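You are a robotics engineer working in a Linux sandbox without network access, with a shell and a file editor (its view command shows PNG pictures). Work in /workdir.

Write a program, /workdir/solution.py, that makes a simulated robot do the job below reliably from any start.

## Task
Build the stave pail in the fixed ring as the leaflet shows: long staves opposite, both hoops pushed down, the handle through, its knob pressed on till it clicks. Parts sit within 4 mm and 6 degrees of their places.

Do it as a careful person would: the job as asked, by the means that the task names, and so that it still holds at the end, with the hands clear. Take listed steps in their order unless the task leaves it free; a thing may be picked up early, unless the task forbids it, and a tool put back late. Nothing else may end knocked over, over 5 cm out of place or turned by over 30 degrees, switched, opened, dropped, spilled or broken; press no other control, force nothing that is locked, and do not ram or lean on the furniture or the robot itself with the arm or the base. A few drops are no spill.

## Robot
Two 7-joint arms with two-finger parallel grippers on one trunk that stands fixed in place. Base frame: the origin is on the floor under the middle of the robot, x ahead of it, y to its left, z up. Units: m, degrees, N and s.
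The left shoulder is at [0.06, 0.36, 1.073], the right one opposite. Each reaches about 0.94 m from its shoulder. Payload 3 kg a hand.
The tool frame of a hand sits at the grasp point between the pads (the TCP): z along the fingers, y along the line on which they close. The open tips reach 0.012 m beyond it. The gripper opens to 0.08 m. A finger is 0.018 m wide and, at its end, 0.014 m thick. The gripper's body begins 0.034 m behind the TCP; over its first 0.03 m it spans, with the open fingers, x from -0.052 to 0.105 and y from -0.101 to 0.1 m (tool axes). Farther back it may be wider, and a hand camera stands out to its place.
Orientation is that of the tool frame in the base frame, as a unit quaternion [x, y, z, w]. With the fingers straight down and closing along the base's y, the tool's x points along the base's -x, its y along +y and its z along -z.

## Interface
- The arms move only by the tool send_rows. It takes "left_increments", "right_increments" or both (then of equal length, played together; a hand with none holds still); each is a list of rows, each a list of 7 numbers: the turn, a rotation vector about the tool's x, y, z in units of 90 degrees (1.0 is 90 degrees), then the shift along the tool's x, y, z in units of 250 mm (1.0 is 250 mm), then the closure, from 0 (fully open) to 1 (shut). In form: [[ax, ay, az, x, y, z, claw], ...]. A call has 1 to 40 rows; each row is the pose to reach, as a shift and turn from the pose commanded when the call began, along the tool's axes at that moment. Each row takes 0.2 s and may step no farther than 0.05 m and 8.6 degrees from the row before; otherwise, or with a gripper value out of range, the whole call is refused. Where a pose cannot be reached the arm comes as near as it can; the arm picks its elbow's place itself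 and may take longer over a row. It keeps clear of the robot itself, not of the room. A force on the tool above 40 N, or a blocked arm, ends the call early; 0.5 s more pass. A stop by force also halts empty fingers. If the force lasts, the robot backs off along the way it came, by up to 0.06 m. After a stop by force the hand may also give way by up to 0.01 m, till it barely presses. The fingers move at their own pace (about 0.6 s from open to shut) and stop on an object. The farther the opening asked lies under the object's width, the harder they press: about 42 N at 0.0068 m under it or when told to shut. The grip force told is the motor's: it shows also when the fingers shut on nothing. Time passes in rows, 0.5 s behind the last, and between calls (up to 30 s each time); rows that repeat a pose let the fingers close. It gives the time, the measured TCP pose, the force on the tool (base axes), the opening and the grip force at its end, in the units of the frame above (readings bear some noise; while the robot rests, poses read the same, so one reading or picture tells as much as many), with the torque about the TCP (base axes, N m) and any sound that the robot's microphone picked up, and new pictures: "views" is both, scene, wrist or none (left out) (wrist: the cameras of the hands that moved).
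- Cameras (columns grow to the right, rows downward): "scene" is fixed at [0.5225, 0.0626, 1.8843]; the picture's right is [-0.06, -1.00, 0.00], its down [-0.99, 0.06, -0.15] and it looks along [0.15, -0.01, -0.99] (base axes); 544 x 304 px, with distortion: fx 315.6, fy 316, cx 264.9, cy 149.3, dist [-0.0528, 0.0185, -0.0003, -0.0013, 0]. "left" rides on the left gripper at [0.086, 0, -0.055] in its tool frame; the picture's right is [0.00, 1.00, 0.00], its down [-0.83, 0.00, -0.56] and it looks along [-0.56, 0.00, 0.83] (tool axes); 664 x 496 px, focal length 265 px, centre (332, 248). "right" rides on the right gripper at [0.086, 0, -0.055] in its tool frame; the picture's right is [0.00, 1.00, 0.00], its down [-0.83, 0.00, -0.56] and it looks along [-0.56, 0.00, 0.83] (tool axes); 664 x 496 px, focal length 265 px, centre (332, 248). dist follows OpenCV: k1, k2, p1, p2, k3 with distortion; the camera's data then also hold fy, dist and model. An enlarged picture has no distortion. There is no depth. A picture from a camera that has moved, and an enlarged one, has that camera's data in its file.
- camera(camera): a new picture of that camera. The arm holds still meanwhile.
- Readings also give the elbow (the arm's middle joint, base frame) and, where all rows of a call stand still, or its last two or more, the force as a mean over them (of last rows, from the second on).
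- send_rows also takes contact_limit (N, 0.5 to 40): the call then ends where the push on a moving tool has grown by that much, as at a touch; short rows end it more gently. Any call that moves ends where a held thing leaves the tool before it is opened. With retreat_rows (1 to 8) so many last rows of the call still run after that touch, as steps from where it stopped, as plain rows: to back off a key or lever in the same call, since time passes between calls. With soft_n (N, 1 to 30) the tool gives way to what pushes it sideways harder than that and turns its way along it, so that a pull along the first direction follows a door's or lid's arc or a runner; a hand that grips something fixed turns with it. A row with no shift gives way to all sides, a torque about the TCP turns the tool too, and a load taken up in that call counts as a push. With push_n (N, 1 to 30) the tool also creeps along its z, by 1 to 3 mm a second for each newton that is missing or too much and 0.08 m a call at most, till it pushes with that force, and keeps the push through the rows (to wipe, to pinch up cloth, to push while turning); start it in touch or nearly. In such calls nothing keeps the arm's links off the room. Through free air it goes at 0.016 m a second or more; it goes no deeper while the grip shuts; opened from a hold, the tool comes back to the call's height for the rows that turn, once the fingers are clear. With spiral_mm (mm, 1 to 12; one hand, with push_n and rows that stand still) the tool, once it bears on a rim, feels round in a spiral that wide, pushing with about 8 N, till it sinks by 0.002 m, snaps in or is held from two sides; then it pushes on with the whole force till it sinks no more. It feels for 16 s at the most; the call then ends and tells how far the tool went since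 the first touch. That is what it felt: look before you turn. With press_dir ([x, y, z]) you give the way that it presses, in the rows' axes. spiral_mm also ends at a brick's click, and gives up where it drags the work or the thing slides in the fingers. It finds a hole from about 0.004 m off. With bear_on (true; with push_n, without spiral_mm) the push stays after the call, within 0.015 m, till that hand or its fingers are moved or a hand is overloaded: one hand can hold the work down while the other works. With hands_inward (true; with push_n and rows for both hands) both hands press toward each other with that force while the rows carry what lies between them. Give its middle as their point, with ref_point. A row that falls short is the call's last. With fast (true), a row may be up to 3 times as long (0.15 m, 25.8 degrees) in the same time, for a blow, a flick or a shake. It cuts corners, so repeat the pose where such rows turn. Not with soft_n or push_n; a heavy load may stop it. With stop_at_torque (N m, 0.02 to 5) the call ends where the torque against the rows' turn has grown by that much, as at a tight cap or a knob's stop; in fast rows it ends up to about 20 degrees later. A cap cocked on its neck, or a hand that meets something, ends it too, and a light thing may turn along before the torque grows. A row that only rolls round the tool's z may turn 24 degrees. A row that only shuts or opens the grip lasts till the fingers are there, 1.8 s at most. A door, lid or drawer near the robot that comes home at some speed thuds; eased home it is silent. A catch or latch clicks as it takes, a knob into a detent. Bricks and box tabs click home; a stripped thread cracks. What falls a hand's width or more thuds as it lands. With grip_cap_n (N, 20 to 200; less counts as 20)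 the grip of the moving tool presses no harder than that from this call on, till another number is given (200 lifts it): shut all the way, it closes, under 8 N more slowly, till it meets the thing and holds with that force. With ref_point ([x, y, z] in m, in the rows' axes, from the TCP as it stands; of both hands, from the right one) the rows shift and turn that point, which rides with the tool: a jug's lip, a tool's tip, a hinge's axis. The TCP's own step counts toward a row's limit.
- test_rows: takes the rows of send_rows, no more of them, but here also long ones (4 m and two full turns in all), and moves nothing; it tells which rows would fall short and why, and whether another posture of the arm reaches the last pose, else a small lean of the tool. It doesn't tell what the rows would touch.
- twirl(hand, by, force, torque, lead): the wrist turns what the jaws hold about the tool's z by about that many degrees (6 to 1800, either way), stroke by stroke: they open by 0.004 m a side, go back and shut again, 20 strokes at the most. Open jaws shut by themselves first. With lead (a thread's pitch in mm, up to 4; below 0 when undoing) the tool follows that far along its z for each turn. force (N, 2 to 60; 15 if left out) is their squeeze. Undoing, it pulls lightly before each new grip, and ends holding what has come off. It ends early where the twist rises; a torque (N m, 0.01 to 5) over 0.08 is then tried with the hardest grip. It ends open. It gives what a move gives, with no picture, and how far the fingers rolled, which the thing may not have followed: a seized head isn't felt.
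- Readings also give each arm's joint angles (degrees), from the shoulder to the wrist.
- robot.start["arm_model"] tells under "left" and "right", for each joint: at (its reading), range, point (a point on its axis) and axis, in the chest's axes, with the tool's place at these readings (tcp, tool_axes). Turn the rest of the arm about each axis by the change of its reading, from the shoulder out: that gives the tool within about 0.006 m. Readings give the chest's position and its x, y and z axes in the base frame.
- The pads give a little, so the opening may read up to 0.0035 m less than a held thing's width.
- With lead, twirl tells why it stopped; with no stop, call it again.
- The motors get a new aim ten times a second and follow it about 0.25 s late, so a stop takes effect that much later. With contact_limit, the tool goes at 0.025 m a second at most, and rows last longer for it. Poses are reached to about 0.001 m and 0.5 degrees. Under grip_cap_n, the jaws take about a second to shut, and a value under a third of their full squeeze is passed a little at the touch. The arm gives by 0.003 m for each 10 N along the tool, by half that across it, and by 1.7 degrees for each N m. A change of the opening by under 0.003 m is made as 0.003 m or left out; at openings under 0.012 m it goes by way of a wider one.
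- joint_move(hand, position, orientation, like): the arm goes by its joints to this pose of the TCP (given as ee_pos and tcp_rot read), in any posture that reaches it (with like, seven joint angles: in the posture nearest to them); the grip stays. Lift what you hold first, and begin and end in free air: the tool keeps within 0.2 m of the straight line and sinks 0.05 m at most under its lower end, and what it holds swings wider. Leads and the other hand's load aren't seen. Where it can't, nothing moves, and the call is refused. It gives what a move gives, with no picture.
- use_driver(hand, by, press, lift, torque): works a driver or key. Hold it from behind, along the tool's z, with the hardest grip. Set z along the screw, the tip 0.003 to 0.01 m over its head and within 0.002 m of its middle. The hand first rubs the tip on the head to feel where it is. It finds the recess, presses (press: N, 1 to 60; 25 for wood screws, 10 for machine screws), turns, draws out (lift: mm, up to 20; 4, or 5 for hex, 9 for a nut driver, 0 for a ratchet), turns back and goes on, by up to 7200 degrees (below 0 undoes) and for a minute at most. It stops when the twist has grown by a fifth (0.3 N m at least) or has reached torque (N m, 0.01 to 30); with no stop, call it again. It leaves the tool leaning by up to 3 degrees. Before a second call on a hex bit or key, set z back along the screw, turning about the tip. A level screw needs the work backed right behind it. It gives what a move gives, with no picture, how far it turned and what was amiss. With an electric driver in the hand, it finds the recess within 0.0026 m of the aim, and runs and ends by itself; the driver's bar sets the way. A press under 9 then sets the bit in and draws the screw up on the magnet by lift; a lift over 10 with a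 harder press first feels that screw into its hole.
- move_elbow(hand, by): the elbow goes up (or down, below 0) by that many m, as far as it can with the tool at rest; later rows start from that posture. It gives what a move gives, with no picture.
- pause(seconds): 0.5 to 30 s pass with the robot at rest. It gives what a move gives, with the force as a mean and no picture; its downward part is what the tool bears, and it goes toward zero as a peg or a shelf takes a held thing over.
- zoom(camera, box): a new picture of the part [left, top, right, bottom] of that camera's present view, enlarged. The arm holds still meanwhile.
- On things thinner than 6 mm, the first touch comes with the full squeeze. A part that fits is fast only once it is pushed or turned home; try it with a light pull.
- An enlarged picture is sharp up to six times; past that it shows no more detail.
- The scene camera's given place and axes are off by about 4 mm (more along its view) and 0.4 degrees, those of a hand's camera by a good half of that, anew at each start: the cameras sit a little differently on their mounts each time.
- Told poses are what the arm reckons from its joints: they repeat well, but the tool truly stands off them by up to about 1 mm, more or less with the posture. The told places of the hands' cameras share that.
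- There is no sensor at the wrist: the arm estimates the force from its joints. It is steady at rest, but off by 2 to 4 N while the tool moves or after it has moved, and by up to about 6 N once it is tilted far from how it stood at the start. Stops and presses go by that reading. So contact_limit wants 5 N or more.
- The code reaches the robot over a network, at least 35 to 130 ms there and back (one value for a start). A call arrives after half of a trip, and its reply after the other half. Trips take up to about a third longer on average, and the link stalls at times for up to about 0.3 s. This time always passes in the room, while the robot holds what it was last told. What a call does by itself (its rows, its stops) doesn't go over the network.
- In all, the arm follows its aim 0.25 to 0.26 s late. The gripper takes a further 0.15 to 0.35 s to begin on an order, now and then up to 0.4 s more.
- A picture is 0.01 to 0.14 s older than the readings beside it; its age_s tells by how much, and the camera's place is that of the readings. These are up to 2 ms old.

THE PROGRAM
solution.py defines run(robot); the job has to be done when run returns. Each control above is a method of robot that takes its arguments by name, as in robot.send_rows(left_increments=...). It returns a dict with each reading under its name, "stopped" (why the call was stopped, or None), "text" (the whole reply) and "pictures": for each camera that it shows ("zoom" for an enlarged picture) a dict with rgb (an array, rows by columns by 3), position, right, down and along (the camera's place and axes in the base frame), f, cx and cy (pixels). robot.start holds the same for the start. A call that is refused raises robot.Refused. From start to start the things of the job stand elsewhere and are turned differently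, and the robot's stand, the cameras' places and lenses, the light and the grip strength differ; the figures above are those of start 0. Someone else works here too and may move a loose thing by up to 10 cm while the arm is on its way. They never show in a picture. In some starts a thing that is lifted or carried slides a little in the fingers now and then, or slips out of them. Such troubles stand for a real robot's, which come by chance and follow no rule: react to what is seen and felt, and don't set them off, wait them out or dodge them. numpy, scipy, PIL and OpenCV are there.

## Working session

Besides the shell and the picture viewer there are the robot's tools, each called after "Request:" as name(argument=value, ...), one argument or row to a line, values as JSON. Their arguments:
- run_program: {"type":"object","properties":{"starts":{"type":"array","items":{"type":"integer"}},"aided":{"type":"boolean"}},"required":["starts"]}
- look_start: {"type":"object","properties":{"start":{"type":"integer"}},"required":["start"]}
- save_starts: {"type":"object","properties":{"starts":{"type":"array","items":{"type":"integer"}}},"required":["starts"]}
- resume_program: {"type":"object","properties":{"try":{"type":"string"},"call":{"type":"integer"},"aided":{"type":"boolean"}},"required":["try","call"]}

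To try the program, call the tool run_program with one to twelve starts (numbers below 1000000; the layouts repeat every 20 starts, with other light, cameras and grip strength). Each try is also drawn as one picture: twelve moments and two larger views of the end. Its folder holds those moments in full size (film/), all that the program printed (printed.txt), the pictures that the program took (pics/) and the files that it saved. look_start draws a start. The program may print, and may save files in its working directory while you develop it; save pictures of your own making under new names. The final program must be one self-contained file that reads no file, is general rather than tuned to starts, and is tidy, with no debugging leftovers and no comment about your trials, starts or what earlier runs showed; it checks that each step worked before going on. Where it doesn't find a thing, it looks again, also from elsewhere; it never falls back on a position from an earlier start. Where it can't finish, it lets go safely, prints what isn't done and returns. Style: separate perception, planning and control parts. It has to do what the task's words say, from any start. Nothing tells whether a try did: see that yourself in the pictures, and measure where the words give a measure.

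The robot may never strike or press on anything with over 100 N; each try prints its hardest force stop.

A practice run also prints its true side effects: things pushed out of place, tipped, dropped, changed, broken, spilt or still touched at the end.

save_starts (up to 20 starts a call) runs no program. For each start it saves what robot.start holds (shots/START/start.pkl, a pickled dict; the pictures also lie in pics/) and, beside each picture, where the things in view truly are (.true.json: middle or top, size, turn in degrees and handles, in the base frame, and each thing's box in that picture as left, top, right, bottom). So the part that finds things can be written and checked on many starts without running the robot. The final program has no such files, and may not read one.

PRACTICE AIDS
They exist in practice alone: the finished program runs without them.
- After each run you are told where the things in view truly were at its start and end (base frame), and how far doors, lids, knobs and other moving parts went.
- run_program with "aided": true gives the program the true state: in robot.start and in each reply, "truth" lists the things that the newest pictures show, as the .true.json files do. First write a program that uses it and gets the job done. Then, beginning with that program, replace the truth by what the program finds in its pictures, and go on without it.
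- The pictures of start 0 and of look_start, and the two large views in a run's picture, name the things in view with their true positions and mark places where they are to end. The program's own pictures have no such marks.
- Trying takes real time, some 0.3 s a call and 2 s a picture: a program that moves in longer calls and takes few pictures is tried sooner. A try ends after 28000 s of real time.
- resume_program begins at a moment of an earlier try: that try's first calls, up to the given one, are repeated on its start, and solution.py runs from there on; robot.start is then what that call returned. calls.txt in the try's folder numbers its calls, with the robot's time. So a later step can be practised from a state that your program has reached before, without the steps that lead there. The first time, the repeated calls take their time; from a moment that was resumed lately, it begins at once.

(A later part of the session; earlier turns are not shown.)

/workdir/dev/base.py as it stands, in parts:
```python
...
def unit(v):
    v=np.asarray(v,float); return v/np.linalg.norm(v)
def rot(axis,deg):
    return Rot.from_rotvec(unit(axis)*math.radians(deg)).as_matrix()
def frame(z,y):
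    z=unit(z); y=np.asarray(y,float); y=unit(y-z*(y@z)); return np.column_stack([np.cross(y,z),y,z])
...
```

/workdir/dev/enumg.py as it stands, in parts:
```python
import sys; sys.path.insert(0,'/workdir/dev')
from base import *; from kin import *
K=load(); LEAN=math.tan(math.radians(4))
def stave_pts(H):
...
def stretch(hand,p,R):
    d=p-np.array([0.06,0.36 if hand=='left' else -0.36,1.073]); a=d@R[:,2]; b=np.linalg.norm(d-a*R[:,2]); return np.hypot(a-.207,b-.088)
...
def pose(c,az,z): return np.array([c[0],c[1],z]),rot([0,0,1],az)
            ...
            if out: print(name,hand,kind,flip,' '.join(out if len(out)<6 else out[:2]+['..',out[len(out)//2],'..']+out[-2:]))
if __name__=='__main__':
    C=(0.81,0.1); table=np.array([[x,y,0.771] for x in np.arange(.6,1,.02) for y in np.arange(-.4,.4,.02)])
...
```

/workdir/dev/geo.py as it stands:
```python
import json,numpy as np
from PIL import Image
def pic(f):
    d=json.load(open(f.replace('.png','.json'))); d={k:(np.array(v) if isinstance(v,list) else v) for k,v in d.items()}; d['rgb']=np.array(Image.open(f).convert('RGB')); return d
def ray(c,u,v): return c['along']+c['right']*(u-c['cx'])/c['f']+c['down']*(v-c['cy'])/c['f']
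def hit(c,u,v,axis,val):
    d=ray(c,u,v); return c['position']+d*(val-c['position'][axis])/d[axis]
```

Request:
run_program(
  starts=[2,7,8,9,10,11,12,13],
  aided=true,
)

```text
start 2: the program ran to its end; ended at 261 s after 176 calls; force stops 0; side effects: none; picture: runs/008_start2/film.png
truly, at the start (base frame, m): long stave middle [0.854, -0.263, 0.843], turned -180.0 degrees; short stave middle [0.785, -0.18, 0.81], turned -180.0 degrees; short stave middle [0.785, -0.097, 0.81], turned -180.0 degrees; short stave middle [0.717, -0.263, 0.81], turned -180.0 degrees; short stave middle [0.717, -0.18, 0.81], turned -180.0 degrees; long stave middle [0.854, -0.097, 0.843], turned -180.0 degrees; short stave middle [0.717, -0.097, 0.81], turned -180.0 degrees; short stave middle [0.649, -0.263, 0.81], turned -180.0 degrees; short stave middle [0.649, -0.18, 0.81], turned -180.0 degrees; short stave middle [0.649, -0.097, 0.81], turned -180.0 degrees; broad hoop middle [0.882, 0.308, 0.749], turned -89.0 degrees; narrow hoop middle [0.685, 0.489, 0.746], turned -94.0 degrees; pail handle middle [0.644, 0.134, 0.758], turned 0.0 degrees; handle knob middle [0.639, -0.006, 0.75], turned -2.0 degrees; pail bottom middle [0.81, 0.1, 0.761], turned -90.0 degrees
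truly, at the end (base frame, m): long stave middle [0.854, -0.263, 0.843], turned -180.0 degrees; short stave middle [0.785, -0.18, 0.81], turned -180.0 degrees; short stave middle [0.785, -0.097, 0.81], turned -180.0 degrees; short stave middle [0.722, -0.263, 0.811], turned 180.0 degrees; short stave middle [0.716, -0.179, 0.81], turned -180.0 degrees; long stave middle [0.854, -0.097, 0.843], turned -180.0 degrees; short stave middle [0.716, -0.096, 0.811], turned -180.0 degrees; short stave middle [0.648, -0.262, 0.81], turned -180.0 degrees; short stave middle [0.648, -0.181, 0.81], turned 180.0 degrees; short stave middle [0.648, -0.097, 0.81], turned 180.0 degrees; broad hoop middle [0.882, 0.308, 0.749], turned -89.0 degrees; narrow hoop middle [0.685, 0.489, 0.746], turned -94.0 degrees; pail handle middle [0.644, 0.134, 0.758], turned 0.0 degrees; handle knob middle [0.639, -0.006, 0.75], turned -2.0 degrees; pail bottom middle [0.81, 0.1, 0.761], turned -90.0 degrees
k 0 [-0.5 -0.1  1. ] 180.0 1 0.0102 29.4
k 1 [0.1 0.  1.4] -180.0 1 0.0102 29.0
k 2 [ 0.1 -0.2  0.7] 180.0 1 0.0102 29.1
k 3 [-0.3 -0.4  0.9] -180.0 1 0.0102 28.7
k 4 [ 0.1 -0.3  0.6] -180.0 1 0.0102 28.9
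k 5 [-0.4  0.5  1. ] -180.0 1 0.0102 28.8
k 6 [0.  0.3 1.2] 180.0 1 0.0102 29.0
k 7 [ 0.1 -0.3  1.3] -180.0 1 0.0102 29.1
k 8 [-0.4  0.5  0.7] -180.0 1 0.0102 29.2
k 9 [-0.3  0.6  1.1] -180.0 1 0.0102 28.8
k 10 [-0.4  0.6  0.4] -180.0 1 0.0102 28.5
k 11 [ 0.6 -0.2  0.8] -180.0 1 0.0102 29.0
k 12 [-0.5  0.1  0.5] -180.0 1 0.0102 29.2
k 13 [-0.5 -0.1  1.8] -180.0 1 0.0102 28.6
k 14 [-0.2  0.5  1.6] -180.0 1 0.0102 29.2
right go [ 0.7225 -0.263   1.002 ] err 50.9mm 0.2deg F [-0.5  1.3 -0.5] w 0.0 q [ -0.7  30.4  10.6  93.4  -5.5  60.6 -78.5] stopped in row 6 (right hand): the held thing left the tool; the commanded pose is now the measured one
k 15 phase 0 dt 1.4000000000000057 [ 0.     -0.0006  0.0891]
k 16 [-0.3  1.7  0.2] -180.0 1 0.0102 28.1
k 17 [-0.1  0.8  1.1] 180.0 1 0.0102 29.2
grip 29.2

start 7: the program ran to its end; ended at 277 s after 181 calls; force stops 0; side effects: none; picture: runs/008_start7/film.png
truly, at the start (base frame, m): long stave middle [0.854, -0.263, 0.843], turned -180.0 degrees; short stave middle [0.785, -0.18, 0.81], turned -180.0 degrees; short stave middle [0.785, -0.097, 0.81], turned -180.0 degrees; short stave middle [0.717, -0.263, 0.81], turned -180.0 degrees; short stave middle [0.717, -0.18, 0.81], turned -180.0 degrees; long stave middle [0.854, -0.097, 0.843], turned -180.0 degrees; short stave middle [0.717, -0.097, 0.81], turned -180.0 degrees; short stave middle [0.649, -0.263, 0.81], turned -180.0 degrees; short stave middle [0.649, -0.18, 0.81], turned -180.0 degrees; short stave middle [0.649, -0.097, 0.81], turned -180.0 degrees; broad hoop middle [0.895, 0.337, 0.749], turned -84.0 degrees; narrow hoop middle [0.693, 0.359, 0.746], turned -90.0 degrees; pail handle middle [0.644, 0.134, 0.758], turned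 0.0 degrees; handle knob middle [0.63, 0.007, 0.75], turned 25.0 degrees; pail bottom middle [0.81, 0.1, 0.761], turned -90.0 degrees
truly, at the end (base frame, m): long stave middle [0.854, -0.263, 0.843], turned -180.0 degrees; short stave middle [0.785, -0.18, 0.81], turned -180.0 degrees; short stave middle [0.785, -0.097, 0.81], turned -180.0 degrees; short stave middle [0.716, -0.18, 0.81], turned -180.0 degrees; long stave middle [0.854, -0.097, 0.843], turned -180.0 degrees; short stave middle [0.716, -0.098, 0.811], turned -180.0 degrees; short stave middle [0.648, -0.18, 0.81], turned -180.0 degrees; short stave middle [0.648, -0.097, 0.81], turned 180.0 degrees; broad hoop middle [0.895, 0.337, 0.749], turned -84.0 degrees; narrow hoop middle [0.693, 0.359, 0.746], turned -90.0 degrees; pail handle middle [0.644, 0.134, 0.758], turned 0.0 degrees; handle knob middle [0.63, 0.007, 0.75], turned 25.0 degrees; pail bottom middle [0.81, 0.1, 0.761], turned -90.0 degrees; leaflet middle [1.11, -0.012, 0.873], turned -100.0 degrees
k 0 [-0.1 -0.5  0.3] -180.0 1 0.0101 42.2
k 1 [-0.2 -0.1  0.5] 180.0 1 0.0101 42.4
k 2 [-0.4 -0.1  0.3] -180.0 1 0.0101 42.5
k 3 [-0.9  0.   0.1] -180.0 1 0.0101 41.7
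k 4 [-0.6  0.4  1.8] 180.0 1 0.0101 42.1
k 5 [-0.6  0.5  1.4] -180.0 1 0.0101 42.1
k 6 [ 0.1 -0.4  0.9] -180.0 1 0.0101 42.4
k 7 [-0.8  0.   0.5] -180.0 1 0.0101 41.8
k 8 [ 0.  -0.1  0.5] -180.0 1 0.0101 41.7
k 9 [-0.8  0.4  0.3] 180.0 1 0.0101 42.0
k 10 [-0.7 -0.4  1. ] 180.0 1 0.0101 42.1
k 11 [-0.3  0.8  0.3] -180.0 1 0.0101 42.1
k 12 [-0.8  0.   0.6] -180.0 1 0.0101 42.3
k 13 [-0.5  1.   0.8] -180.0 1 0.0101 42.4
k 14 [0.  1.2 0.5] -180.0 1 0.0101 42.1
k 15 [-0.1 -1.   0.4] -180.0 1 0.0101 41.6
k 16 [-0.3  0.5  0.6] 180.0 1 0.0101 42.1
k 17 [-0.9 -0.2  1.7] -180.0 1 0.0101 42.6
grip 42.6

start 8: the program ran to its end; ended at 284 s after 181 calls; force stops 1, the hardest at 52 N; side effects: none; picture: runs/008_start8/film.png
truly, at the start (base frame, m): long stave middle [0.854, -0.263, 0.843], turned -180.0 degrees; short stave middle [0.785, -0.18, 0.81], turned -180.0 degrees; short stave middle [0.785, -0.097, 0.81], turned -180.0 degrees; short stave middle [0.717, -0.263, 0.81], turned -180.0 degrees; short stave middle [0.717, -0.18, 0.81], turned -180.0 degrees; long stave middle [0.854, -0.097, 0.843], turned -180.0 degrees; short stave middle [0.717, -0.097, 0.81], turned -180.0 degrees; short stave middle [0.649, -0.263, 0.81], turned -180.0 degrees; short stave middle [0.649, -0.18, 0.81], turned -180.0 degrees; short stave middle [0.649, -0.097, 0.81], turned -180.0 degrees; broad hoop middle [0.889, 0.381, 0.749], turned -88.0 degrees; narrow hoop middle [0.671, 0.354, 0.746], turned -94.0 degrees; pail handle middle [0.644, 0.134, 0.758], turned 0.0 degrees; handle knob middle [0.659, -0.018, 0.75], turned 5.0 degrees; pail bottom middle [0.81, 0.1, 0.761], turned -90.0 degrees
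truly, at the end (base frame, m): long stave middle [0.854, -0.263, 0.843], turned -180.0 degrees; short stave middle [0.785, -0.18, 0.81], turned -180.0 degrees; short stave middle [0.785, -0.097, 0.81], turned -180.0 degrees; short stave middle [0.722, -0.265, 0.811], turned 180.0 degrees; short stave middle [0.716, -0.181, 0.81], turned 180.0 degrees; long stave middle [0.854, -0.097, 0.843], turned -180.0 degrees; short stave middle [0.716, -0.098, 0.81], turned -180.0 degrees; short stave middle [0.654, -0.263, 0.811], turned -180.0 degrees; short stave middle [0.648, -0.179, 0.81], turned 180.0 degrees; short stave middle [0.648, -0.097, 0.81], turned -180.0 degrees; broad hoop middle [0.889, 0.381, 0.749], turned -88.0 degrees; narrow hoop middle [0.671, 0.354, 0.746], turned -94.0 degrees; pail handle middle [0.644, 0.134, 0.758], turned 0.0 degrees; handle knob middle [0.659, -0.018, 0.75], turned 5.0 degrees; pail bottom middle [0.81, 0.1, 0.761], turned -90.0 degrees; leaflet middle [1.062, 0.012, 0.873], turned -83.0 degrees
k 0 [-0.2  0.2 -0. ] 180.0 1 0.0102 31.3
k 1 [0.  0.5 1. ] 180.0 1 0.0102 30.9
k 2 [ 0.2 -0.5 -0.1] 180.0 1 0.0102 31.1
k 3 [-0.5  0.3  1.7] -180.0 1 0.0102 30.8
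k 4 [-0.6 -0.5  0.8] 180.0 1 0.0102 31.2
k 5 [-0.7  0.6  0.6] -180.0 1 0.0102 30.5
k 6 [-0.8  0.3  1.2] 180.0 1 0.0102 30.7
k 7 [-0.3  0.5  0.2] 180.0 1 0.0102 31.1
right go [ 0.6545 -0.18    0.863 ] err 16.9mm 0.4deg F [ 1.3 -0.6 32.2] w 0.0103 q [  6.4  29.3  11.1 107.2  -5.6  47.6 -69.9] 
right go [ 0.6545 -0.18    0.863 ] err 16.8mm 0.4deg F [-0.8 -0.9  2.6] w 0.0242 q [  6.3  29.3  11.2 107.2  -5.6  47.6 -69.9] 
k 8 [0.  0.2 0.6] -180.0 1 0.0102 31.0
k 9 [-0.7  0.9  1.1] -180.0 1 0.0102 30.8
right go [ 0.7225 -0.263   0.863 ] err 17.8mm 0.4deg F [ 1.2 -1.  30.9] w 0.0103 q [  0.3  36.9   9.2  93.9  -5.9  53.5 -78.7] 
right go [ 0.7225 -0.263   0.863 ] err 17.2mm 0.4deg F [-0.6 -1.5  2.7] w 0.0242 q [  0.2  36.8   9.3  93.9  -5.9  53.4 -78.7] 
k 10 [-0.3 -0.2  0.8] 180.0 1 0.0102 30.8
k 11 [-0.4  0.1  1.1] -180.0 1 0.0102 30.5
k 12 [-1.1  0.6  0.8] 180.0 1 0.0102 31.2
right go [ 0.6545 -0.263   0.863 ] err 16.2mm 0.4deg F [ 0.1 -1.5 31.1] w 0.0103 q [ -1.7  26.8  11.4 111.5  -5.9  46.1 -77.3] 
right go [ 0.6545 -0.263   0.863 ] err 15.8mm 0.4deg F [-0.9  0.5  2. ] w 0.0242 q [ -1.8  26.8  11.4 111.5  -5.9  46.  -77.2] 
right go [ 0.6545 -0.18    0.862 ] err 27.5mm 2.2deg F [1.5 0.8 2.8] w 0.0242 q [  4.4  28.3  13.3 107.9  -8.2  46.7 -68.1] stopped in row 3 (right hand): the force on the tool passed its limit at 52 N (the readings are from after the stop); the commanded pose is now the measured one
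k 13 [-0.8 -2.7  0.7] -180.0 1 0.0102 31.3
k 14 [-0.3 -0.8 -1.4] -180.0 1 0.0102 30.9
k 15 [-0.6  0.   0.3] 180.0 2 0.0102 31.5
right go [ 0.7225 -0.263   0.863 ] err 18.4mm 0.1deg F [ 0.9 -2.5 29. ] w 0.0102 q [ -2.8  37.2  12.9  93.6  -8.9  54.2 -76.6] 
right go [ 0.7225 -0.263   0.863 ] err 17.5mm 0.1deg F [-0.2 -1.3  1.7] w 0.0242 q [ -2.8  37.2  12.9  93.8  -9.   54.  -76.5] 
k 16 [ 0.1 -0.8 -0.5] -180.0 1 0.0102 30.5
k 17 [-0.1  0.1 -0.5] 180.0 1 0.0102 30.9
grip 30.9

start 9: the program ran to its end; ended at 191 s after 126 calls; force stops 0; side effects: none; picture: runs/008_start9/film.png
truly, at the start (base frame, m): long stave middle [0.854, -0.263, 0.843], turned -180.0 degrees; short stave middle [0.785, -0.18, 0.81], turned -180.0 degrees; short stave middle [0.785, -0.097, 0.81], turned -180.0 degrees; short stave middle [0.717, -0.263, 0.81], turned -180.0 degrees; short stave middle [0.717, -0.18, 0.81], turned -180.0 degrees; long stave middle [0.854, -0.097, 0.843], turned -180.0 degrees; short stave middle [0.717, -0.097, 0.81], turned -180.0 degrees; short stave middle [0.649, -0.263, 0.81], turned -180.0 degrees; short stave middle [0.649, -0.18, 0.81], turned -180.0 degrees; short stave middle [0.649, -0.097, 0.81], turned -180.0 degrees; broad hoop middle [0.918, 0.333, 0.749], turned -102.0 degrees; narrow hoop middle [0.693, 0.497, 0.746], turned -110.0 degrees; pail handle middle [0.644, 0.134, 0.758], turned 0.0 degrees; handle knob middle [0.63, -0.021, 0.75], turned 0.0 degrees; pail bottom middle [0.81, 0.1, 0.761], turned -90.0 degrees
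truly, at the end (base frame, m): long stave middle [0.854, -0.263, 0.843], turned -180.0 degrees; short stave middle [0.785, -0.18, 0.81], turned -180.0 degrees; short stave middle [0.785, -0.097, 0.81], turned -180.0 degrees; short stave middle [0.717, -0.264, 0.81], turned -180.0 degrees; short stave middle [0.718, -0.181, 0.811], turned -180.0 degrees; long stave middle [0.854, -0.097, 0.843], turned -180.0 degrees; short stave middle [0.716, -0.097, 0.81], turned 180.0 degrees; short stave middle [0.648, -0.263, 0.81], turned -180.0 degrees; short stave middle [0.648, -0.177, 0.81], turned 180.0 degrees; short stave middle [0.654, -0.095, 0.811], turned -180.0 degrees; broad hoop middle [0.918, 0.333, 0.749], turned -102.0 degrees; narrow hoop middle [0.693, 0.497, 0.746], turned -110.0 degrees; pail handle middle [0.644, 0.134, 0.758], turned 0.0 degrees; handle knob middle [0.63, -0.021, 0.75], turned 0.0 degrees; pail bottom middle [0.81, 0.1, 0.761], turned -90.0 degrees
k 0 [-0.1  0.2  0.4] -180.0 1 0.0102 29.6
k 1 [ 0.4 -0.4  0.7] -180.0 1 0.0102 28.8
right go [ 0.6545 -0.097   1.002 ] err 76.2mm 0.2deg F [-0.1 -0.9  0. ] w 0.0 q [ 12.   29.1  13.1  99.9  -5.9  55.4 -62.8] stopped in row 4 (right hand): the held thing left the tool; the commanded pose is now the measured one
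k 2 phase 0 dt 1.2000000000000028 [-0.0002  0.0002  0.0638]
k 3 [-0.  -0.2  0.6] -180.0 1 0.0102 28.9
k 4 [-0.3  0.5  1. ] -180.0 1 0.0102 29.4
right go [ 0.7225 -0.097   1.002 ] err 77.3mm 0.1deg F [-0.1 -1.  -0.7] w 0.0 q [ 11.6  40.7  12.9  80.6  -7.7  63.4 -64.5] stopped in row 4 (right hand): the held thing left the tool; the commanded pose is now the measured one
k 5 phase 0 dt 1.2000000000000028 [ 0.     -0.0003  0.0627]
k 6 [-0.6  0.5  0.9] -180.0 1 0.0102 29.2
k 7 [0.2 0.7 1. ] -180.0 1 0.0102 29.4
k 9 [ 0.2 -0.9  0.4] -180.0 1 0.0102 29.1
k 10 [-0.3  0.4  0.3] -180.0 1 0.0102 29.0
k 12 [ 0.5  0.9 -0.1] -180.0 1 0.0102 29.2
right go [ 0.6545 -0.18    1.002 ] err 77.3mm 0.0deg F [0.6 0.6 1. ] w 0.0 q [  3.1  24.6  14.7 107.3  -6.2  52.8 -69.4] stopped in row 4 (right hand): the held thing left the tool; the commanded pose is now the measured one
k 13 phase 0 dt 1.3000000000000114 [-0.0004 -0.0006  0.0627]
k 15 [ 0.5 -1.1  0.6] -180.0 1 0.0102 29.1
k 16 [ 0.5 -0.9 -0.4] -180.0 1 0.0102 28.7
grip 28.7

start 10: the program ran to its end; ended at 269 s after 181 calls; force stops 0; side effects: none; picture: runs/008_start10/film.png
truly, at the start (base frame, m): long stave middle [0.854, -0.263, 0.843], turned -180.0 degrees; short stave middle [0.785, -0.18, 0.81], turned -180.0 degrees; short stave middle [0.785, -0.097, 0.81], turned -180.0 degrees; short stave middle [0.717, -0.263, 0.81], turned -180.0 degrees; short stave middle [0.717, -0.18, 0.81], turned -180.0 degrees; long stave middle [0.854, -0.097, 0.843], turned -180.0 degrees; short stave middle [0.717, -0.097, 0.81], turned -180.0 degrees; short stave middle [0.649, -0.263, 0.81], turned -180.0 degrees; short stave middle [0.649, -0.18, 0.81], turned -180.0 degrees; short stave middle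 [0.649, -0.097, 0.81], turned -180.0 degrees; broad hoop middle [0.883, 0.32, 0.749], turned -90.0 degrees; narrow hoop middle [0.686, 0.448, 0.746], turned -84.0 degrees; pail handle middle [0.644, 0.134, 0.758], turned 0.0 degrees; handle knob middle [0.641, -0.015, 0.75], turned -2.0 degrees; pail bottom middle [0.81, 0.1, 0.761], turned -90.0 degrees
truly, at the end (base frame, m): long stave middle [0.854, -0.263, 0.843], turned -180.0 degrees; short stave middle [0.785, -0.18, 0.81], turned -180.0 degrees; short stave middle [0.785, -0.097, 0.81], turned -180.0 degrees; short stave middle [0.716, -0.263, 0.81], turned 180.0 degrees; short stave middle [0.716, -0.18, 0.81], turned -180.0 degrees; long stave middle [0.854, -0.097, 0.843], turned -180.0 degrees; short stave middle [0.716, -0.097, 0.81], turned -180.0 degrees; short stave middle [0.648, -0.263, 0.81], turned 180.0 degrees; short stave middle [0.648, -0.179, 0.81], turned -180.0 degrees; short stave middle [0.648, -0.097, 0.81], turned 180.0 degrees; broad hoop middle [0.883, 0.32, 0.749], turned -90.0 degrees; narrow hoop middle [0.686, 0.448, 0.746], turned -84.0 degrees; pail handle middle [0.644, 0.134, 0.758], turned 0.0 degrees; handle knob middle [0.641, -0.015, 0.75], turned -2.0 degrees; pail bottom middle [0.81, 0.1, 0.761], turned -90.0 degrees
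k 0 [-0.2  0.5  0.6] -180.0 1 0.0102 34.1
k 1 [-0.4  0.1  0.8] -180.0 1 0.0102 34.1
k 2 [ 0.  -0.1  1. ] -180.0 1 0.0102 34.3
k 3 [ 0.5 -0.2  1.6] 180.0 1 0.0102 33.8
k 4 [0.1 0.2 0.9] -180.0 1 0.0102 33.9
k 5 [-0.6 -0.4  1.1] -180.0 1 0.0102 33.8
k 6 [-0.1 -0.4  0.1] -180.0 1 0.0102 34.2
k 7 [-0.5  0.3  0.8] 180.0 1 0.0102 34.4
k 8 [-0.7  0.1  1. ] -180.0 1 0.0102 33.9
k 9 [0.1 0.2 1.8] -180.0 1 0.0102 34.1
k 10 [-0.3  0.1  1. ] -180.0 1 0.0102 33.9
k 11 [-0.6 -0.2  0.9] 180.0 1 0.0102 33.8
k 12 [-0.2 -0.7  1.4] -180.0 1 0.0102 33.4
k 13 [ 0.  -0.1  1.4] -180.0 1 0.0102 34.1
k 14 [-0.8  0.5  0.8] -180.0 1 0.0102 34.0
k 15 [0.1 0.3 1. ] 180.0 1 0.0102 34.1
k 16 [-0.6  0.4  1.5] 180.0 1 0.0102 33.6
k 17 [-0.9 -0.2  1. ] -180.0 1 0.0102 33.4
grip 33.4

start 11: the program ran to its end; ended at 215 s after 141 calls; force stops 0; side effects: none; picture: runs/008_start11/film.png
truly, at the start (base frame, m): long stave middle [0.854, -0.263, 0.843], turned -180.0 degrees; short stave middle [0.785, -0.18, 0.81], turned -180.0 degrees; short stave middle [0.785, -0.097, 0.81], turned -180.0 degrees; short stave middle [0.717, -0.263, 0.81], turned -180.0 degrees; short stave middle [0.717, -0.18, 0.81], turned -180.0 degrees; long stave middle [0.854, -0.097, 0.843], turned -180.0 degrees; short stave middle [0.717, -0.097, 0.81], turned -180.0 degrees; short stave middle [0.649, -0.263, 0.81], turned -180.0 degrees; short stave middle [0.649, -0.18, 0.81], turned -180.0 degrees; short stave middle [0.649, -0.097, 0.81], turned -180.0 degrees; broad hoop middle [0.875, 0.31, 0.749], turned -92.0 degrees; narrow hoop middle [0.686, 0.383, 0.746], turned -88.0 degrees; pail handle middle [0.644, 0.134, 0.758], turned 0.0 degrees; handle knob middle [0.726, -0.018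, 0.75], turned 6.0 degrees; pail bottom middle [0.81, 0.1, 0.761], turned -90.0 degrees
truly, at the end (base frame, m): long stave middle [0.854, -0.263, 0.843], turned -180.0 degrees; short stave middle [0.785, -0.18, 0.81], turned -180.0 degrees; short stave middle [0.785, -0.097, 0.81], turned -180.0 degrees; short stave middle [0.717, -0.264, 0.81], turned -180.0 degrees; short stave middle [0.722, -0.181, 0.811], turned -180.0 degrees; long stave middle [0.854, -0.097, 0.843], turned -180.0 degrees; short stave middle [0.72, -0.096, 0.811], turned -178.0 degrees; short stave middle [0.648, -0.263, 0.81], turned 180.0 degrees; short stave middle [0.648, -0.179, 0.81], turned 180.0 degrees; short stave middle [0.649, -0.096, 0.81], turned 180.0 degrees; broad hoop middle [0.875, 0.31, 0.749], turned -92.0 degrees; narrow hoop middle [0.686, 0.383, 0.746], turned -88.0 degrees; pail handle middle [0.644, 0.134, 0.758], turned 0.0 degrees; handle knob middle [0.726, -0.018, 0.75], turned 6.0 degrees; pail bottom middle [0.81, 0.1, 0.761], turned -90.0 degrees
k 0 [-0.5  0.2  0.8] 180.0 1 0.0102 30.5
k 1 [-0.7 -0.2  1.2] -180.0 1 0.0102 29.6
k 2 [ 0.4 -0.2  1. ] 180.0 1 0.0102 29.7
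k 3 [-0.3 -0.1  1.8] 180.0 1 0.0102 29.8
k 4 [-0.   0.1  1.5] -180.0 1 0.0102 29.6
k 5 [0.1 0.8 1.4] -180.0 1 0.0102 29.9
k 6 [0.  0.4 1.1] 180.0 1 0.0102 29.9
right go [ 0.6545 -0.18    1.002 ] err 82.0mm 0.2deg F [ 0.  -0.3  0.5] w 0.0 q [  6.8  24.8  10.6 107.3  -4.2  52.3 -70.7] stopped in row 4 (right hand): the held thing left the tool; the commanded pose is now the measured one
k 7 phase 0 dt 1.2999999999999972 [-0.0002 -0.0007  0.058 ]
k 8 [0.3 0.4 0.8] -180.0 1 0.0102 29.9
k 9 [-0.  -0.7  0.8] 180.0 1 0.0102 30.0
right go [ 0.7225 -0.18    1.002 ] err 46.9mm 0.2deg F [-0.3  0.8  0.3] w 0.0 q [  5.4  33.3  11.9  88.2  -6.2  62.9 -71.5] stopped in row 6 (right hand): the held thing left the tool; the commanded pose is now the measured one
k 10 phase 0 dt 1.700000000000017 [0.0002 0.     0.0931]
k 11 [0.3 0.3 0.6] -180.0 1 0.0102 30.2
k 12 [-0.2  0.   0.4] -180.0 1 0.0102 30.1
right go [ 0.6545 -0.097   1.002 ] err 76.6mm 0.3deg F [1.  0.8 0.3] w 0.0 q [ 10.5  29.2  14.8 100.1  -6.7  55.3 -62.2] stopped in row 4 (right hand): the held thing left the tool; the commanded pose is now the measured one
k 14 phase 0 dt 1.200000000000017 [-0.0006 -0.0004  0.0634]
k 15 [-0.8 -1.4  0.4] -180.0 1 0.0102 29.7
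right go [ 0.7225 -0.097   1.002 ] err 68.7mm 0.3deg F [ 0.5  0.5 -0.3] w 0.0 q [ 10.5  40.3  14.5  80.4  -8.9  64.3 -64.2] stopped in row 5 (right hand): the held thing left the tool; the commanded pose is now the measured one
k 17 phase 0 dt 1.5 [ 0.0001 -0.0006  0.0713]
grip 22.7

start 12: the program ran to its end; ended at 239 s after 156 calls; force stops 0; side effects: none; picture: runs/008_start12/film.png
truly, at the start (base frame, m): long stave middle [0.854, -0.263, 0.843], turned -180.0 degrees; short stave middle [0.785, -0.18, 0.81], turned -180.0 degrees; short stave middle [0.785, -0.097, 0.81], turned -180.0 degrees; short stave middle [0.717, -0.263, 0.81], turned -180.0 degrees; short stave middle [0.717, -0.18, 0.81], turned -180.0 degrees; long stave middle [0.854, -0.097, 0.843], turned -180.0 degrees; short stave middle [0.717, -0.097, 0.81], turned -180.0 degrees; short stave middle [0.649, -0.263, 0.81], turned -180.0 degrees; short stave middle [0.649, -0.18, 0.81], turned -180.0 degrees; short stave middle [0.649, -0.097, 0.81], turned -180.0 degrees; broad hoop middle [0.895, 0.377, 0.749], turned -80.0 degrees; narrow hoop middle [0.683, 0.435, 0.746], turned -88.0 degrees; pail handle middle [0.644, 0.134, 0.758], turned 0.0 degrees; handle knob middle [0.636, 0.015, 0.75], turned 14.0 degrees; pail bottom middle [0.81, 0.1, 0.761], turned -90.0 degrees
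truly, at the end (base frame, m): long stave middle [0.854, -0.263, 0.843], turned -180.0 degrees; short stave middle [0.785, -0.18, 0.81], turned -180.0 degrees; short stave middle [0.785, -0.097, 0.81], turned -180.0 degrees; short stave middle [0.716, -0.265, 0.81], turned -180.0 degrees; short stave middle [0.717, -0.18, 0.81], turned 180.0 degrees; long stave middle [0.854, -0.097, 0.843], turned -180.0 degrees; short stave middle [0.716, -0.097, 0.81], turned 180.0 degrees; short stave middle [0.648, -0.264, 0.81], turned 180.0 degrees; short stave middle [0.648, -0.18, 0.81], turned -180.0 degrees; short stave middle [0.648, -0.097, 0.81], turned 180.0 degrees; broad hoop middle [0.895, 0.377, 0.749], turned -80.0 degrees; narrow hoop middle [0.683, 0.435, 0.746], turned -88.0 degrees; pail handle middle [0.644, 0.134, 0.758], turned 0.0 degrees; handle knob middle [0.636, 0.015, 0.75], turned 14.0 degrees; pail bottom middle [0.81, 0.1, 0.761], turned -90.0 degrees
k 0 [-0.6 -0.2  1.2] 180.0 1 0.0101 29.2
k 1 [0.3 0.  0.3] -180.0 1 0.0101 29.0
k 2 [ 0.3 -0.5  1.1] -180.0 1 0.0101 29.5
k 3 [0.2 0.  1.5] 180.0 1 0.0101 28.9
right go [ 0.7225 -0.18    1.002 ] err 77.6mm 0.1deg F [ 1.9 -0.5 -3.6] w 0.0 q [  7.7  35.1   8.9  89.5  -4.8  59.7 -72.2] stopped in row 4 (right hand): the held thing left the tool; the commanded pose is now the measured one
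k 4 phase 0 dt 1.2999999999999972 [-0.001  -0.0002  0.0624]
k 5 [-0.  -0.6  0.7] -180.0 1 0.0101 28.6
k 6 [ 0.2 -0.3  0.7] -180.0 1 0.0101 29.1
k 7 [-0.2 -0.7  0.6] 180.0 1 0.0101 28.7
k 8 [-0.5 -0.2  1.1] 180.0 1 0.0101 28.9
k 9 [ 0.5 -0.8  0.4] -180.0 1 0.0101 29.5
k 11 [ 0.3 -0.6  0.3] 180.0 1 0.0101 29.1
k 12 [ 0.  -0.6  0.9] -180.0 1 0.0101 28.9
k 13 [-0.4 -0.8  1. ] -180.0 1 0.0101 29.4
k 14 [ 0.  -0.8  0.6] -180.0 1 0.0101 28.9
k 15 [ 0.5 -0.9  0.9] 180.0 1 0.0101 29.3
k 17 [0.2 0.6 0.6] -180.0 1 0.0101 28.6
grip 28.6

start 13: the program ran to its end; ended at 287 s after 181 calls; force stops 0; side effects: none; picture: runs/008_start13/film.png
truly, at the start (base frame, m): long stave middle [0.854, -0.263, 0.843], turned -180.0 degrees; short stave middle [0.785, -0.18, 0.81], turned -180.0 degrees; short stave middle [0.785, -0.097, 0.81], turned -180.0 degrees; short stave middle [0.717, -0.263, 0.81], turned -180.0 degrees; short stave middle [0.717, -0.18, 0.81], turned -180.0 degrees; long stave middle [0.854, -0.097, 0.843], turned -180.0 degrees; short stave middle [0.717, -0.097, 0.81], turned -180.0 degrees; short stave middle [0.649, -0.263, 0.81], turned -180.0 degrees; short stave middle [0.649, -0.18, 0.81], turned -180.0 degrees; short stave middle [0.649, -0.097, 0.81], turned -180.0 degrees; broad hoop middle [0.908, 0.359, 0.749], turned -100.0 degrees; narrow hoop middle [0.689, 0.442, 0.746], turned -87.0 degrees; pail handle middle [0.644, 0.134, 0.758], turned 0.0 degrees; handle knob middle [0.694, 0.025, 0.75], turned 23.0 degrees; pail bottom middle [0.81, 0.1, 0.761], turned -90.0 degrees
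truly, at the end (base frame, m): long stave middle [0.854, -0.263, 0.843], turned -180.0 degrees; short stave middle [0.785, -0.18, 0.81], turned -180.0 degrees; short stave middle [0.785, -0.097, 0.81], turned -180.0 degrees; short stave middle [0.716, -0.263, 0.81], turned 180.0 degrees; short stave middle [0.717, -0.179, 0.81], turned 180.0 degrees; long stave middle [0.854, -0.097, 0.843], turned -180.0 degrees; short stave middle [0.716, -0.098, 0.811], turned -180.0 degrees; short stave middle [0.648, -0.263, 0.81], turned 180.0 degrees; short stave middle [0.649, -0.181, 0.81], turned -180.0 degrees; short stave middle [0.649, -0.097, 0.81], turned -180.0 degrees; broad hoop middle [0.908, 0.359, 0.749], turned -100.0 degrees; narrow hoop middle [0.689, 0.442, 0.746], turned -87.0 degrees; pail handle middle [0.644, 0.134, 0.758], turned 0.0 degrees; handle knob middle [0.694, 0.025, 0.75], turned 23.0 degrees; pail bottom middle [0.81, 0.1, 0.761], turned -90.0 degrees; leaflet middle [1.136, 0.008, 0.873], turned -109.0 degrees
k 0 [-0.1  0.2  0.9] 180.0 1 0.0102 24.1
k 1 [ 0.3 -0.2  0.3] 180.0 1 0.0102 24.6
k 2 [ 0.9 -0.3 -0.1] -180.0 1 0.0102 24.9
k 3 [0.8 0.2 0.8] 180.0 1 0.0102 24.8
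k 4 [-0.2  1.1  1.2] 180.0 1 0.0102 24.7
k 5 [0.2 0.3 0.7] -180.0 1 0.0102 25.1
k 6 [0.1 0.4 0.6] -180.0 1 0.0102 25.4
k 7 [0.2 0.3 0.8] -180.0 1 0.0102 24.9
k 8 [0.8 0.  0.6] 180.0 1 0.0102 24.7
k 9 [0.3 0.7 0.5] -180.0 1 0.0102 24.5
k 10 [0.5 1.2 0.7] -180.0 1 0.0102 25.3
k 11 [0.9 0.7 1.1] -180.0 1 0.0102 25.3
k 12 [0.3 0.6 1.6] 180.0 1 0.0102 25.4
k 13 [ 0.1 -0.1  1.5] 180.0 1 0.0102 25.0
k 14 [0.8 0.4 0.8] -180.0 1 0.0102 25.1
k 15 [ 0.6 -0.2  1.1] 180.0 1 0.0102 24.9
k 16 [0.6 2.2 0.9] 180.0 1 0.0102 25.3
k 17 [0.5 0.  0.5] -180.0 1 0.0102 25.0
grip 25.0
```

```bash
cd /workdir; python3 -c "
import sys; sys.path.insert(0,'dev')
from geo import *
np.set_printoptions(precision=1,suppress=True)
k=664/560
c=pic('runs/006_start16/pics/019_right.png')
# long stave outline on the plane of its outer edges
for u,v in [(783,1600),(785,1615),(795,1628),(812,1635),(850,1635),(868,1626),(879,1612),(882,1595),(831,1565),(784,1406),(879,1406)]:
    d=ray(c,(u-560)*k,(v-1254)*k); n=np.array([1,0,-0.07]); p0=np.array([0.854+0.0706-0.0657,0,0.748+0.16]); t=((p0-c['position'])@n)/(d@n); print((c['position']+t*d-[0,-0.263,0.748])*1e3)
c=pic('runs/004_start16/pics/017_zoom.png')
print('rack')
for n,(u,v) in dict(base=(400,1495),railA_t1=(358,1535),railA_t2=(398,1535),railB_t1=(253,1572),railB_t2=(291,1572),railB_m=(255,1514),low_in=(322,1514)).items():
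    print(n,hit(c,u,v-1488,1,-0.263-0.0415)*1e3)
"
cat > dev/opt.py <<'E'
import sys; sys.path.insert(0,'/workdir/dev')
from base import *; from kin import *
from enumg import stretch,pose,LEAN,q7
def stave_pts(H):
    P=[]
    for h in np.r_[np.arange(0.07,H,0.004),H]:
        ri=0.0698-LEAN*h; ro=0.0845-LEAN*h-0.0023*(h>0.0275)-0.0021*(h>0.0915)
        w=np.interp(h,[0,0.177,0.186,0.19],[1,1,0.8,0.45]) if H>.15 else 1
        for a in np.radians(np.linspace(-18,18,7))*w:
            P.append([ri,ri*np.tan(a),h]); P.append([ro*np.cos(a),ro*np.sin(a),h])
    return np.array(P)
def bx(Q,lo,hi):
    lo=np.array(lo);hi=np.array(hi);d=np.abs(Q-(lo+hi)/2)-(hi-lo)/2; return np.linalg.norm(np.maximum(d,0),axis=1)+np.minimum(d.max(1),0)
def clear(p,R,w,P):
    Q=(P-p)@R; S=Q.copy(); S[:,1]=np.abs(S[:,1])
    B=S.copy(); B[:,0]=np.abs(B[:,0])-0.22*np.clip(-0.034-B[:,2],0,0.06)*np.clip(1.25-B[:,1]/0.09,0,1)
    d=[bx(B,(-1,-.102,-.11),(.019,.102,-.034)),bx(Q,(-.052,-.019,-.085),(-.02,.019,-.046)),bx(Q,(.072,-.014,-.086),(.11,.014,-.05)),bx(Q,(.02,-.006,-.1),(.08,.006,-.068)),
       bx(S,(-.009,w/2,-.008),(.009,w/2+.014,.012)),bx(S,(-.0105,w/2,-.018),(.0105,w/2+.02,-.008)),bx(S,(-.011,w/2,-.034),(.011,w/2+.026,-.018))]
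    d=[x.min() for x in d]; return min(d),int(np.argmin(d))
up=unit([-LEAN,0,1]); n=unit([1,0,LEAN]); t=np.array([0,1.,0])
def grip(kind,phi,flip,off,depth):
    h=0.125-depth+0.012
    if kind=='face': return np.array([0.0746-LEAN*h,off,h]),frame(rot(n,phi)@-up,n*flip)
    return np.array([0.0755-LEAN*h+off,0,h]),frame(rot(t,phi)@-up,t*flip)
def overlap(kind,g,G):
    # pad centre area on the stave
    u,v=np.meshgrid(np.linspace(-.008,.008,9),np.linspace(-.005,.0115,9)); P=g+u.reshape(-1,1)*G[:,0]+v.reshape(-1,1)*G[:,2]
    if kind=='face': return ((P[:,2]<0.125)&(np.abs(P[:,1])<0.02)).mean()
    return ((P[:,2]<0.125)&(np.abs(P[:,0]-(0.0755-LEAN*P[:,2]))<0.0011)).sum()/9
if __name__=='__main__':
  C=(0.81,0.1)
  def put(az):
    T=pose(C,az,0.755); return stave_pts(0.19 if abs(az)==90 else .125)@T[1].T+T[0]
  order=[-18,18,-54,54,234,126,198,162]
  for i,az in enumerate(order):
    obst=np.concatenate([put(a) for a in [90,-90]+order[:i]])
    for rs,depth in [(0,0.012),(0.008,0.012),(0.012,0.012),(0.016,0.012),(0.022,0.012)]:
        T=pose(C,az,0.755+rs); best={}
        for kind in ('face','edge'):
          for flip in (1,-1):
            for phi in range(-60,61,3):
              for off in (np.arange(-.012,.0121,.004) if kind=='face' else (-.004,0,.004)):
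                g,G=grip(kind,phi,flip,off,depth); p=T[0]+T[1]@g; R=T[1]@G
                m=0.719-stretch('left',p,R)
                if m<0.003 or overlap(kind,g,G)<0.5: continue
                c,part=clear(p,R,0.018 if kind=='face' else 0.052,obst)
                if c>best.get(kind,(-1,))[0]+1e-5: best[kind]=(c,m,part,flip,phi,off)
        print(az,rs,' | '.join('%s c%.1f m%.0f part%d flip%d phi%d off%.0f'%(k,b[0]*1e3,b[1]*1e3,b[2],b[3],b[4],b[5]*1e3) for k,b in best.items()))
E
time python3 dev/opt.py
```

```text
[860.1 -22.3 177.2]
[860.5 -21.3 182.7]
[860.8 -17.1 187.3]
[861.  -10.3 189.7]
[861.    4.7 189.7]
[860.8  11.9 186.5]
[860.4  16.4 181.5]
[860.   17.8 175.3]
[859.2  -3.  164. ]
[854.2 -26.3  92.6]
[854.2  19.6  92.7]
rack
base [ 699.9 -304.5  758.4]
railA_t1 [ 710.5 -304.5  769.2]
railA_t2 [ 700.7 -304.5  769.7]
railB_t1 [ 737.  -304.5  778.4]
railB_t2 [ 727.4 -304.5  778.8]
railB_m [ 736.8 -304.5  761.7]
low_in [ 719.5 -304.5  762.7]
-18 0 edge c-10.7 m5 part0 flip1 phi-15 off4
-18 0.008 edge c-7.1 m5 part0 flip1 phi-15 off4
-18 0.012 edge c-5.3 m5 part0 flip1 phi-15 off4
-18 0.016 edge c-3.5 m5 part0 flip1 phi-15 off4
-18 0.022 edge c-0.7 m5 part0 flip1 phi-15 off4
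18 0 face c2.7 m4 part0 flip1 phi-21 off-8 | edge c-10.7 m7 part0 flip1 phi-15 off4
18 0.008 face c4.1 m4 part0 flip1 phi-18 off0 | edge c-7.1 m7 part0 flip1 phi-15 off4
18 0.012 face c6.1 m4 part0 flip1 phi-18 off0 | edge c-5.3 m7 part0 flip1 phi-15 off4
18 0.016 face c8.1 m4 part0 flip1 phi-18 off0 | edge c-3.5 m7 part0 flip1 phi-15 off4
18 0.022 face c12.7 m4 part4 flip1 phi-21 off-8 | edge c-0.7 m7 part0 flip1 phi-15 off4
-54 0 face c-18.7 m37 part0 flip1 phi60 off-12 | edge c-6.5 m69 part0 flip1 phi-54 off-4
-54 0.008 face c-16.5 m3 part0 flip1 phi24 off12 | edge c-6.8 m71 part0 flip1 phi-54 off-4
-54 0.012 face c-14.0 m3 part0 flip1 phi24 off12 | edge c-7.0 m71 part0 flip1 phi-54 off-4
-54 0.016 face c-11.6 m3 part0 flip1 phi24 off12 | edge c-7.2 m72 part6 flip1 phi-54 off-4
-54 0.022 face c-8.0 m3 part0 flip-1 phi24 off12 | edge c-6.8 m71 part6 flip1 phi-51 off-4
54 0 face c-1.9 m5 part3 flip1 phi-6 off-12 | edge c-6.5 m32 part0 flip1 phi-54 off-4
54 0.008 face c3.3 m5 part4 flip1 phi-6 off-12 | edge c-6.8 m33 part0 flip1 phi-54 off-4
54 0.012 face c3.2 m5 part4 flip1 phi-6 off-12 | edge c-7.0 m33 part0 flip1 phi-54 off-4
54 0.016 face c5.3 m5 part4 flip1 phi-6 off-12 | edge c-7.2 m34 part6 flip1 phi-54 off-4
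54 0.022 face c8.3 m5 part0 flip1 phi-6 off-12 | edge c-6.8 m34 part6 flip1 phi-51 off-4
234 0 face c5.0 m51 part0 flip1 phi6 off-4 | edge c-3.2 m41 part4 flip1 phi21 off4
234 0.008 face c6.7 m27 part0 flip1 phi-3 off-12 | edge c-3.0 m41 part4 flip1 phi21 off4
234 0.012 face c7.6 m27 part0 flip1 phi-3 off-12 | edge c-2.9 m41 part4 flip1 phi21 off4
234 0.016 face c7.7 m27 part0 flip1 phi-3 off-12 | edge c-2.7 m46 part4 flip1 phi39 off4
234 0.022 face c8.4 m33 part0 flip1 phi0 off-8 | edge c-2.5 m39 part4 flip1 phi18 off4
126 0 face c5.0 m70 part0 flip-1 phi-6 off4 | edge c-3.2 m114 part4 flip1 phi21 off4
126 0.008 face c6.7 m55 part0 flip-1 phi3 off12 | edge c-3.0 m115 part4 flip1 phi21 off4
126 0.012 face c7.6 m54 part0 flip-1 phi3 off12 | edge c-2.9 m115 part4 flip1 phi21 off4
126 0.016 face c7.7 m54 part0 flip-1 phi3 off12 | edge c-2.7 m150 part4 flip1 phi39 off4
126 0.022 face c8.4 m58 part0 flip-1 phi0 off8 | edge c-2.5 m107 part4 flip1 phi18 off4
198 0 face c17.2 m36 part3 flip1 phi-9 off-8 | edge c-3.1 m39 part4 flip1 phi-6 off4
198 0.008 face c19.4 m29 part3 flip1 phi-12 off-8 | edge c-1.8 m30 part4 flip1 phi-9 off4
198 0.012 face c20.0 m28 part2 flip1 phi-12 off-8 | edge c1.2 m124 part4 flip1 phi27 off4
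198 0.016 face c20.3 m28 part2 flip1 phi-12 off-8 | edge c4.9 m118 part4 flip1 phi24 off4
198 0.022 face c21.7 m20 part0 flip1 phi-15 off-8 | edge c10.7 m104 part4 flip1 phi18 off4
162 0 face c11.6 m64 part4 flip-1 phi0 off0 | edge c-3.1 m46 part4 flip1 phi-6 off4
162 0.008 face c11.4 m64 part4 flip-1 phi0 off0 | edge c-1.8 m34 part4 flip1 phi-9 off4
162 0.012 face c11.4 m64 part4 flip-1 phi0 off0 | edge c1.2 m157 part4 flip1 phi27 off4
162 0.016 face c11.8 m63 part4 flip-1 phi0 off0 | edge c4.9 m149 part4 flip1 phi24 off4
162 0.022 face c15.0 m61 part4 flip1 phi-15 off0 | edge c10.7 m131 part4 flip1 phi18 off4
real	0m21.986s
user	0m19.143s
sys	0m0.130s
```

```bash
cd /workdir; sed -i 's/LEAN=math.tan(math.radians(4))/LEAN=math.tan(math.radians(3))/' dev/enumg.py; sed -i 's/ro=0.0845-/ro=0.0841-/; s/-0.0021\*(h>0.0915)/-0.0023*(h>0.0915)/' dev/opt.py; cat > dev/opt2.py <<'E'
from opt import *
C=(0.81,0.1)
def put(az):
    T=pose(C,az,0.755); return stave_pts(0.19 if abs(az)==90 else .125)@T[1].T+T[0]
def tilt(az,beta,side,rs):
    # tilt inward about the foot, along the side plane of the neighbour on that side
    p,R=pose(C,az,0.755+rs); piv=np.array([0.079,0,0.008]); d=rot([0,0,1],18*side)@[1,0,0]
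    Q=rot(np.cross([0,0,1],d),-beta); return p+R@(piv-Q@piv),R@Q
done=[90,-90]
for az,side,betas in [(-54,-1,(3,5,7,9)),(-18,-1,(3,5,7,9)),(54,1,(0,2,4,6)),(18,0,(0,)),(234,1,(0,)),(126,-1,(0,)),(198,0,(0,)),(162,0,(0,))]:
    obst=np.concatenate([put(a) for a in done]); done.append(az)
    for beta in betas:
      s=''
      for rs,depth in [(0,0.017),(0.005,0.015),(0.008,0.013)]:
        T=tilt(az,beta,side,rs); best=(-1,)*7
        for flip in (1,-1):
            for phi in range(-30,31,2):
              for off in np.arange(-.012,.0121,.004):
                g,G=grip('face',phi,flip,off,depth); p=T[0]+T[1]@g; R=T[1]@G
                m=0.719-stretch('left',p,R)
                if m<0.002: continue
                c,part=clear(p,R,0.016,obst)
                sc=min(c,m-0.002)
                if sc>best[0]: best=(sc,c,m,part,flip,phi,off)
        b=best[1:]; s+=' | c%.1f m%.0f part%d flip%d phi%d off%.0f'%(b[0]*1e3,b[1]*1e3,b[2],b[3],b[4],b[5]*1e3)
      print(az,beta,s)
E
cd dev; time python3 opt2.py
```

```text
-54 3  | c-15.4 m3 part0 flip-1 phi20 off12 | c-11.6 m3 part0 flip-1 phi20 off12 | c-8.9 m3 part0 flip-1 phi20 off12
-54 5  | c-8.1 m3 part0 flip-1 phi16 off12 | c-5.9 m3 part0 flip-1 phi14 off8 | c-3.7 m3 part0 flip-1 phi14 off8
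-54 7  | c-5.9 m4 part3 flip-1 phi12 off12 | c-4.4 m4 part0 flip-1 phi8 off0 | c-0.3 m3 part3 flip-1 phi10 off8
-54 9  | c-3.7 m3 part0 flip-1 phi4 off0 | c-1.3 m7 part0 flip-1 phi6 off0 | c-0.8 m11 part0 flip-1 phi8 off0
-18 3  | c-1000.0 m-1000 part-1 flip-1 phi-1 off-1000 | c-1000.0 m-1000 part-1 flip-1 phi-1 off-1000 | c-1000.0 m-1000 part-1 flip-1 phi-1 off-1000
-18 5  | c-1000.0 m-1000 part-1 flip-1 phi-1 off-1000 | c-1000.0 m-1000 part-1 flip-1 phi-1 off-1000 | c-1000.0 m-1000 part-1 flip-1 phi-1 off-1000
-18 7  | c-1000.0 m-1000 part-1 flip-1 phi-1 off-1000 | c-1000.0 m-1000 part-1 flip-1 phi-1 off-1000 | c-1000.0 m-1000 part-1 flip-1 phi-1 off-1000
-18 9  | c-1000.0 m-1000 part-1 flip-1 phi-1 off-1000 | c-1000.0 m-1000 part-1 flip-1 phi-1 off-1000 | c3.5 m2 part1 flip1 phi0 off-4
54 0  | c-2.8 m3 part3 flip1 phi-6 off-12 | c0.0 m3 part3 flip1 phi-6 off-12 | c2.4 m9 part0 flip1 phi-8 off-12
54 2  | c-5.2 m5 part3 flip1 phi-4 off-4 | c-0.8 m7 part3 flip1 phi-6 off-8 | c2.4 m7 part0 flip1 phi-6 off-8
54 4  | c-4.2 m2 part3 flip1 phi-2 off0 | c0.5 m5 part3 flip1 phi-4 off-4 | c3.3 m8 part3 flip1 phi-6 off-8
54 6  | c-4.7 m2 part3 flip1 phi-2 off0 | c0.7 m2 part0 flip1 phi-2 off0 | c2.1 m12 part0 flip1 phi-6 off-4
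18 0  | c-1.8 m3 part0 flip1 phi-24 off-8 | c1.9 m4 part4 flip1 phi-26 off-12 | c2.1 m7 part0 flip1 phi-26 off-8
234 0  | c6.6 m74 part0 flip1 phi14 off0 | c9.0 m59 part0 flip1 phi8 off-4 | c9.4 m49 part2 flip1 phi4 off-8
126 0  | c6.6 m89 part0 flip-1 phi-14 off0 | c9.0 m79 part0 flip-1 phi-8 off4 | c9.4 m73 part2 flip-1 phi-4 off8
198 0  | c17.0 m39 part5 flip1 phi-10 off-8 | c18.4 m34 part5 flip1 phi-12 off-8 | c19.2 m28 part0 flip1 phi-14 off-8
162 0  | c10.9 m70 part5 flip-1 phi0 off0 | c11.9 m70 part4 flip-1 phi0 off0 | c11.9 m70 part4 flip-1 phi0 off0
real	0m12.639s
user	0m9.346s
sys	0m0.117s
```

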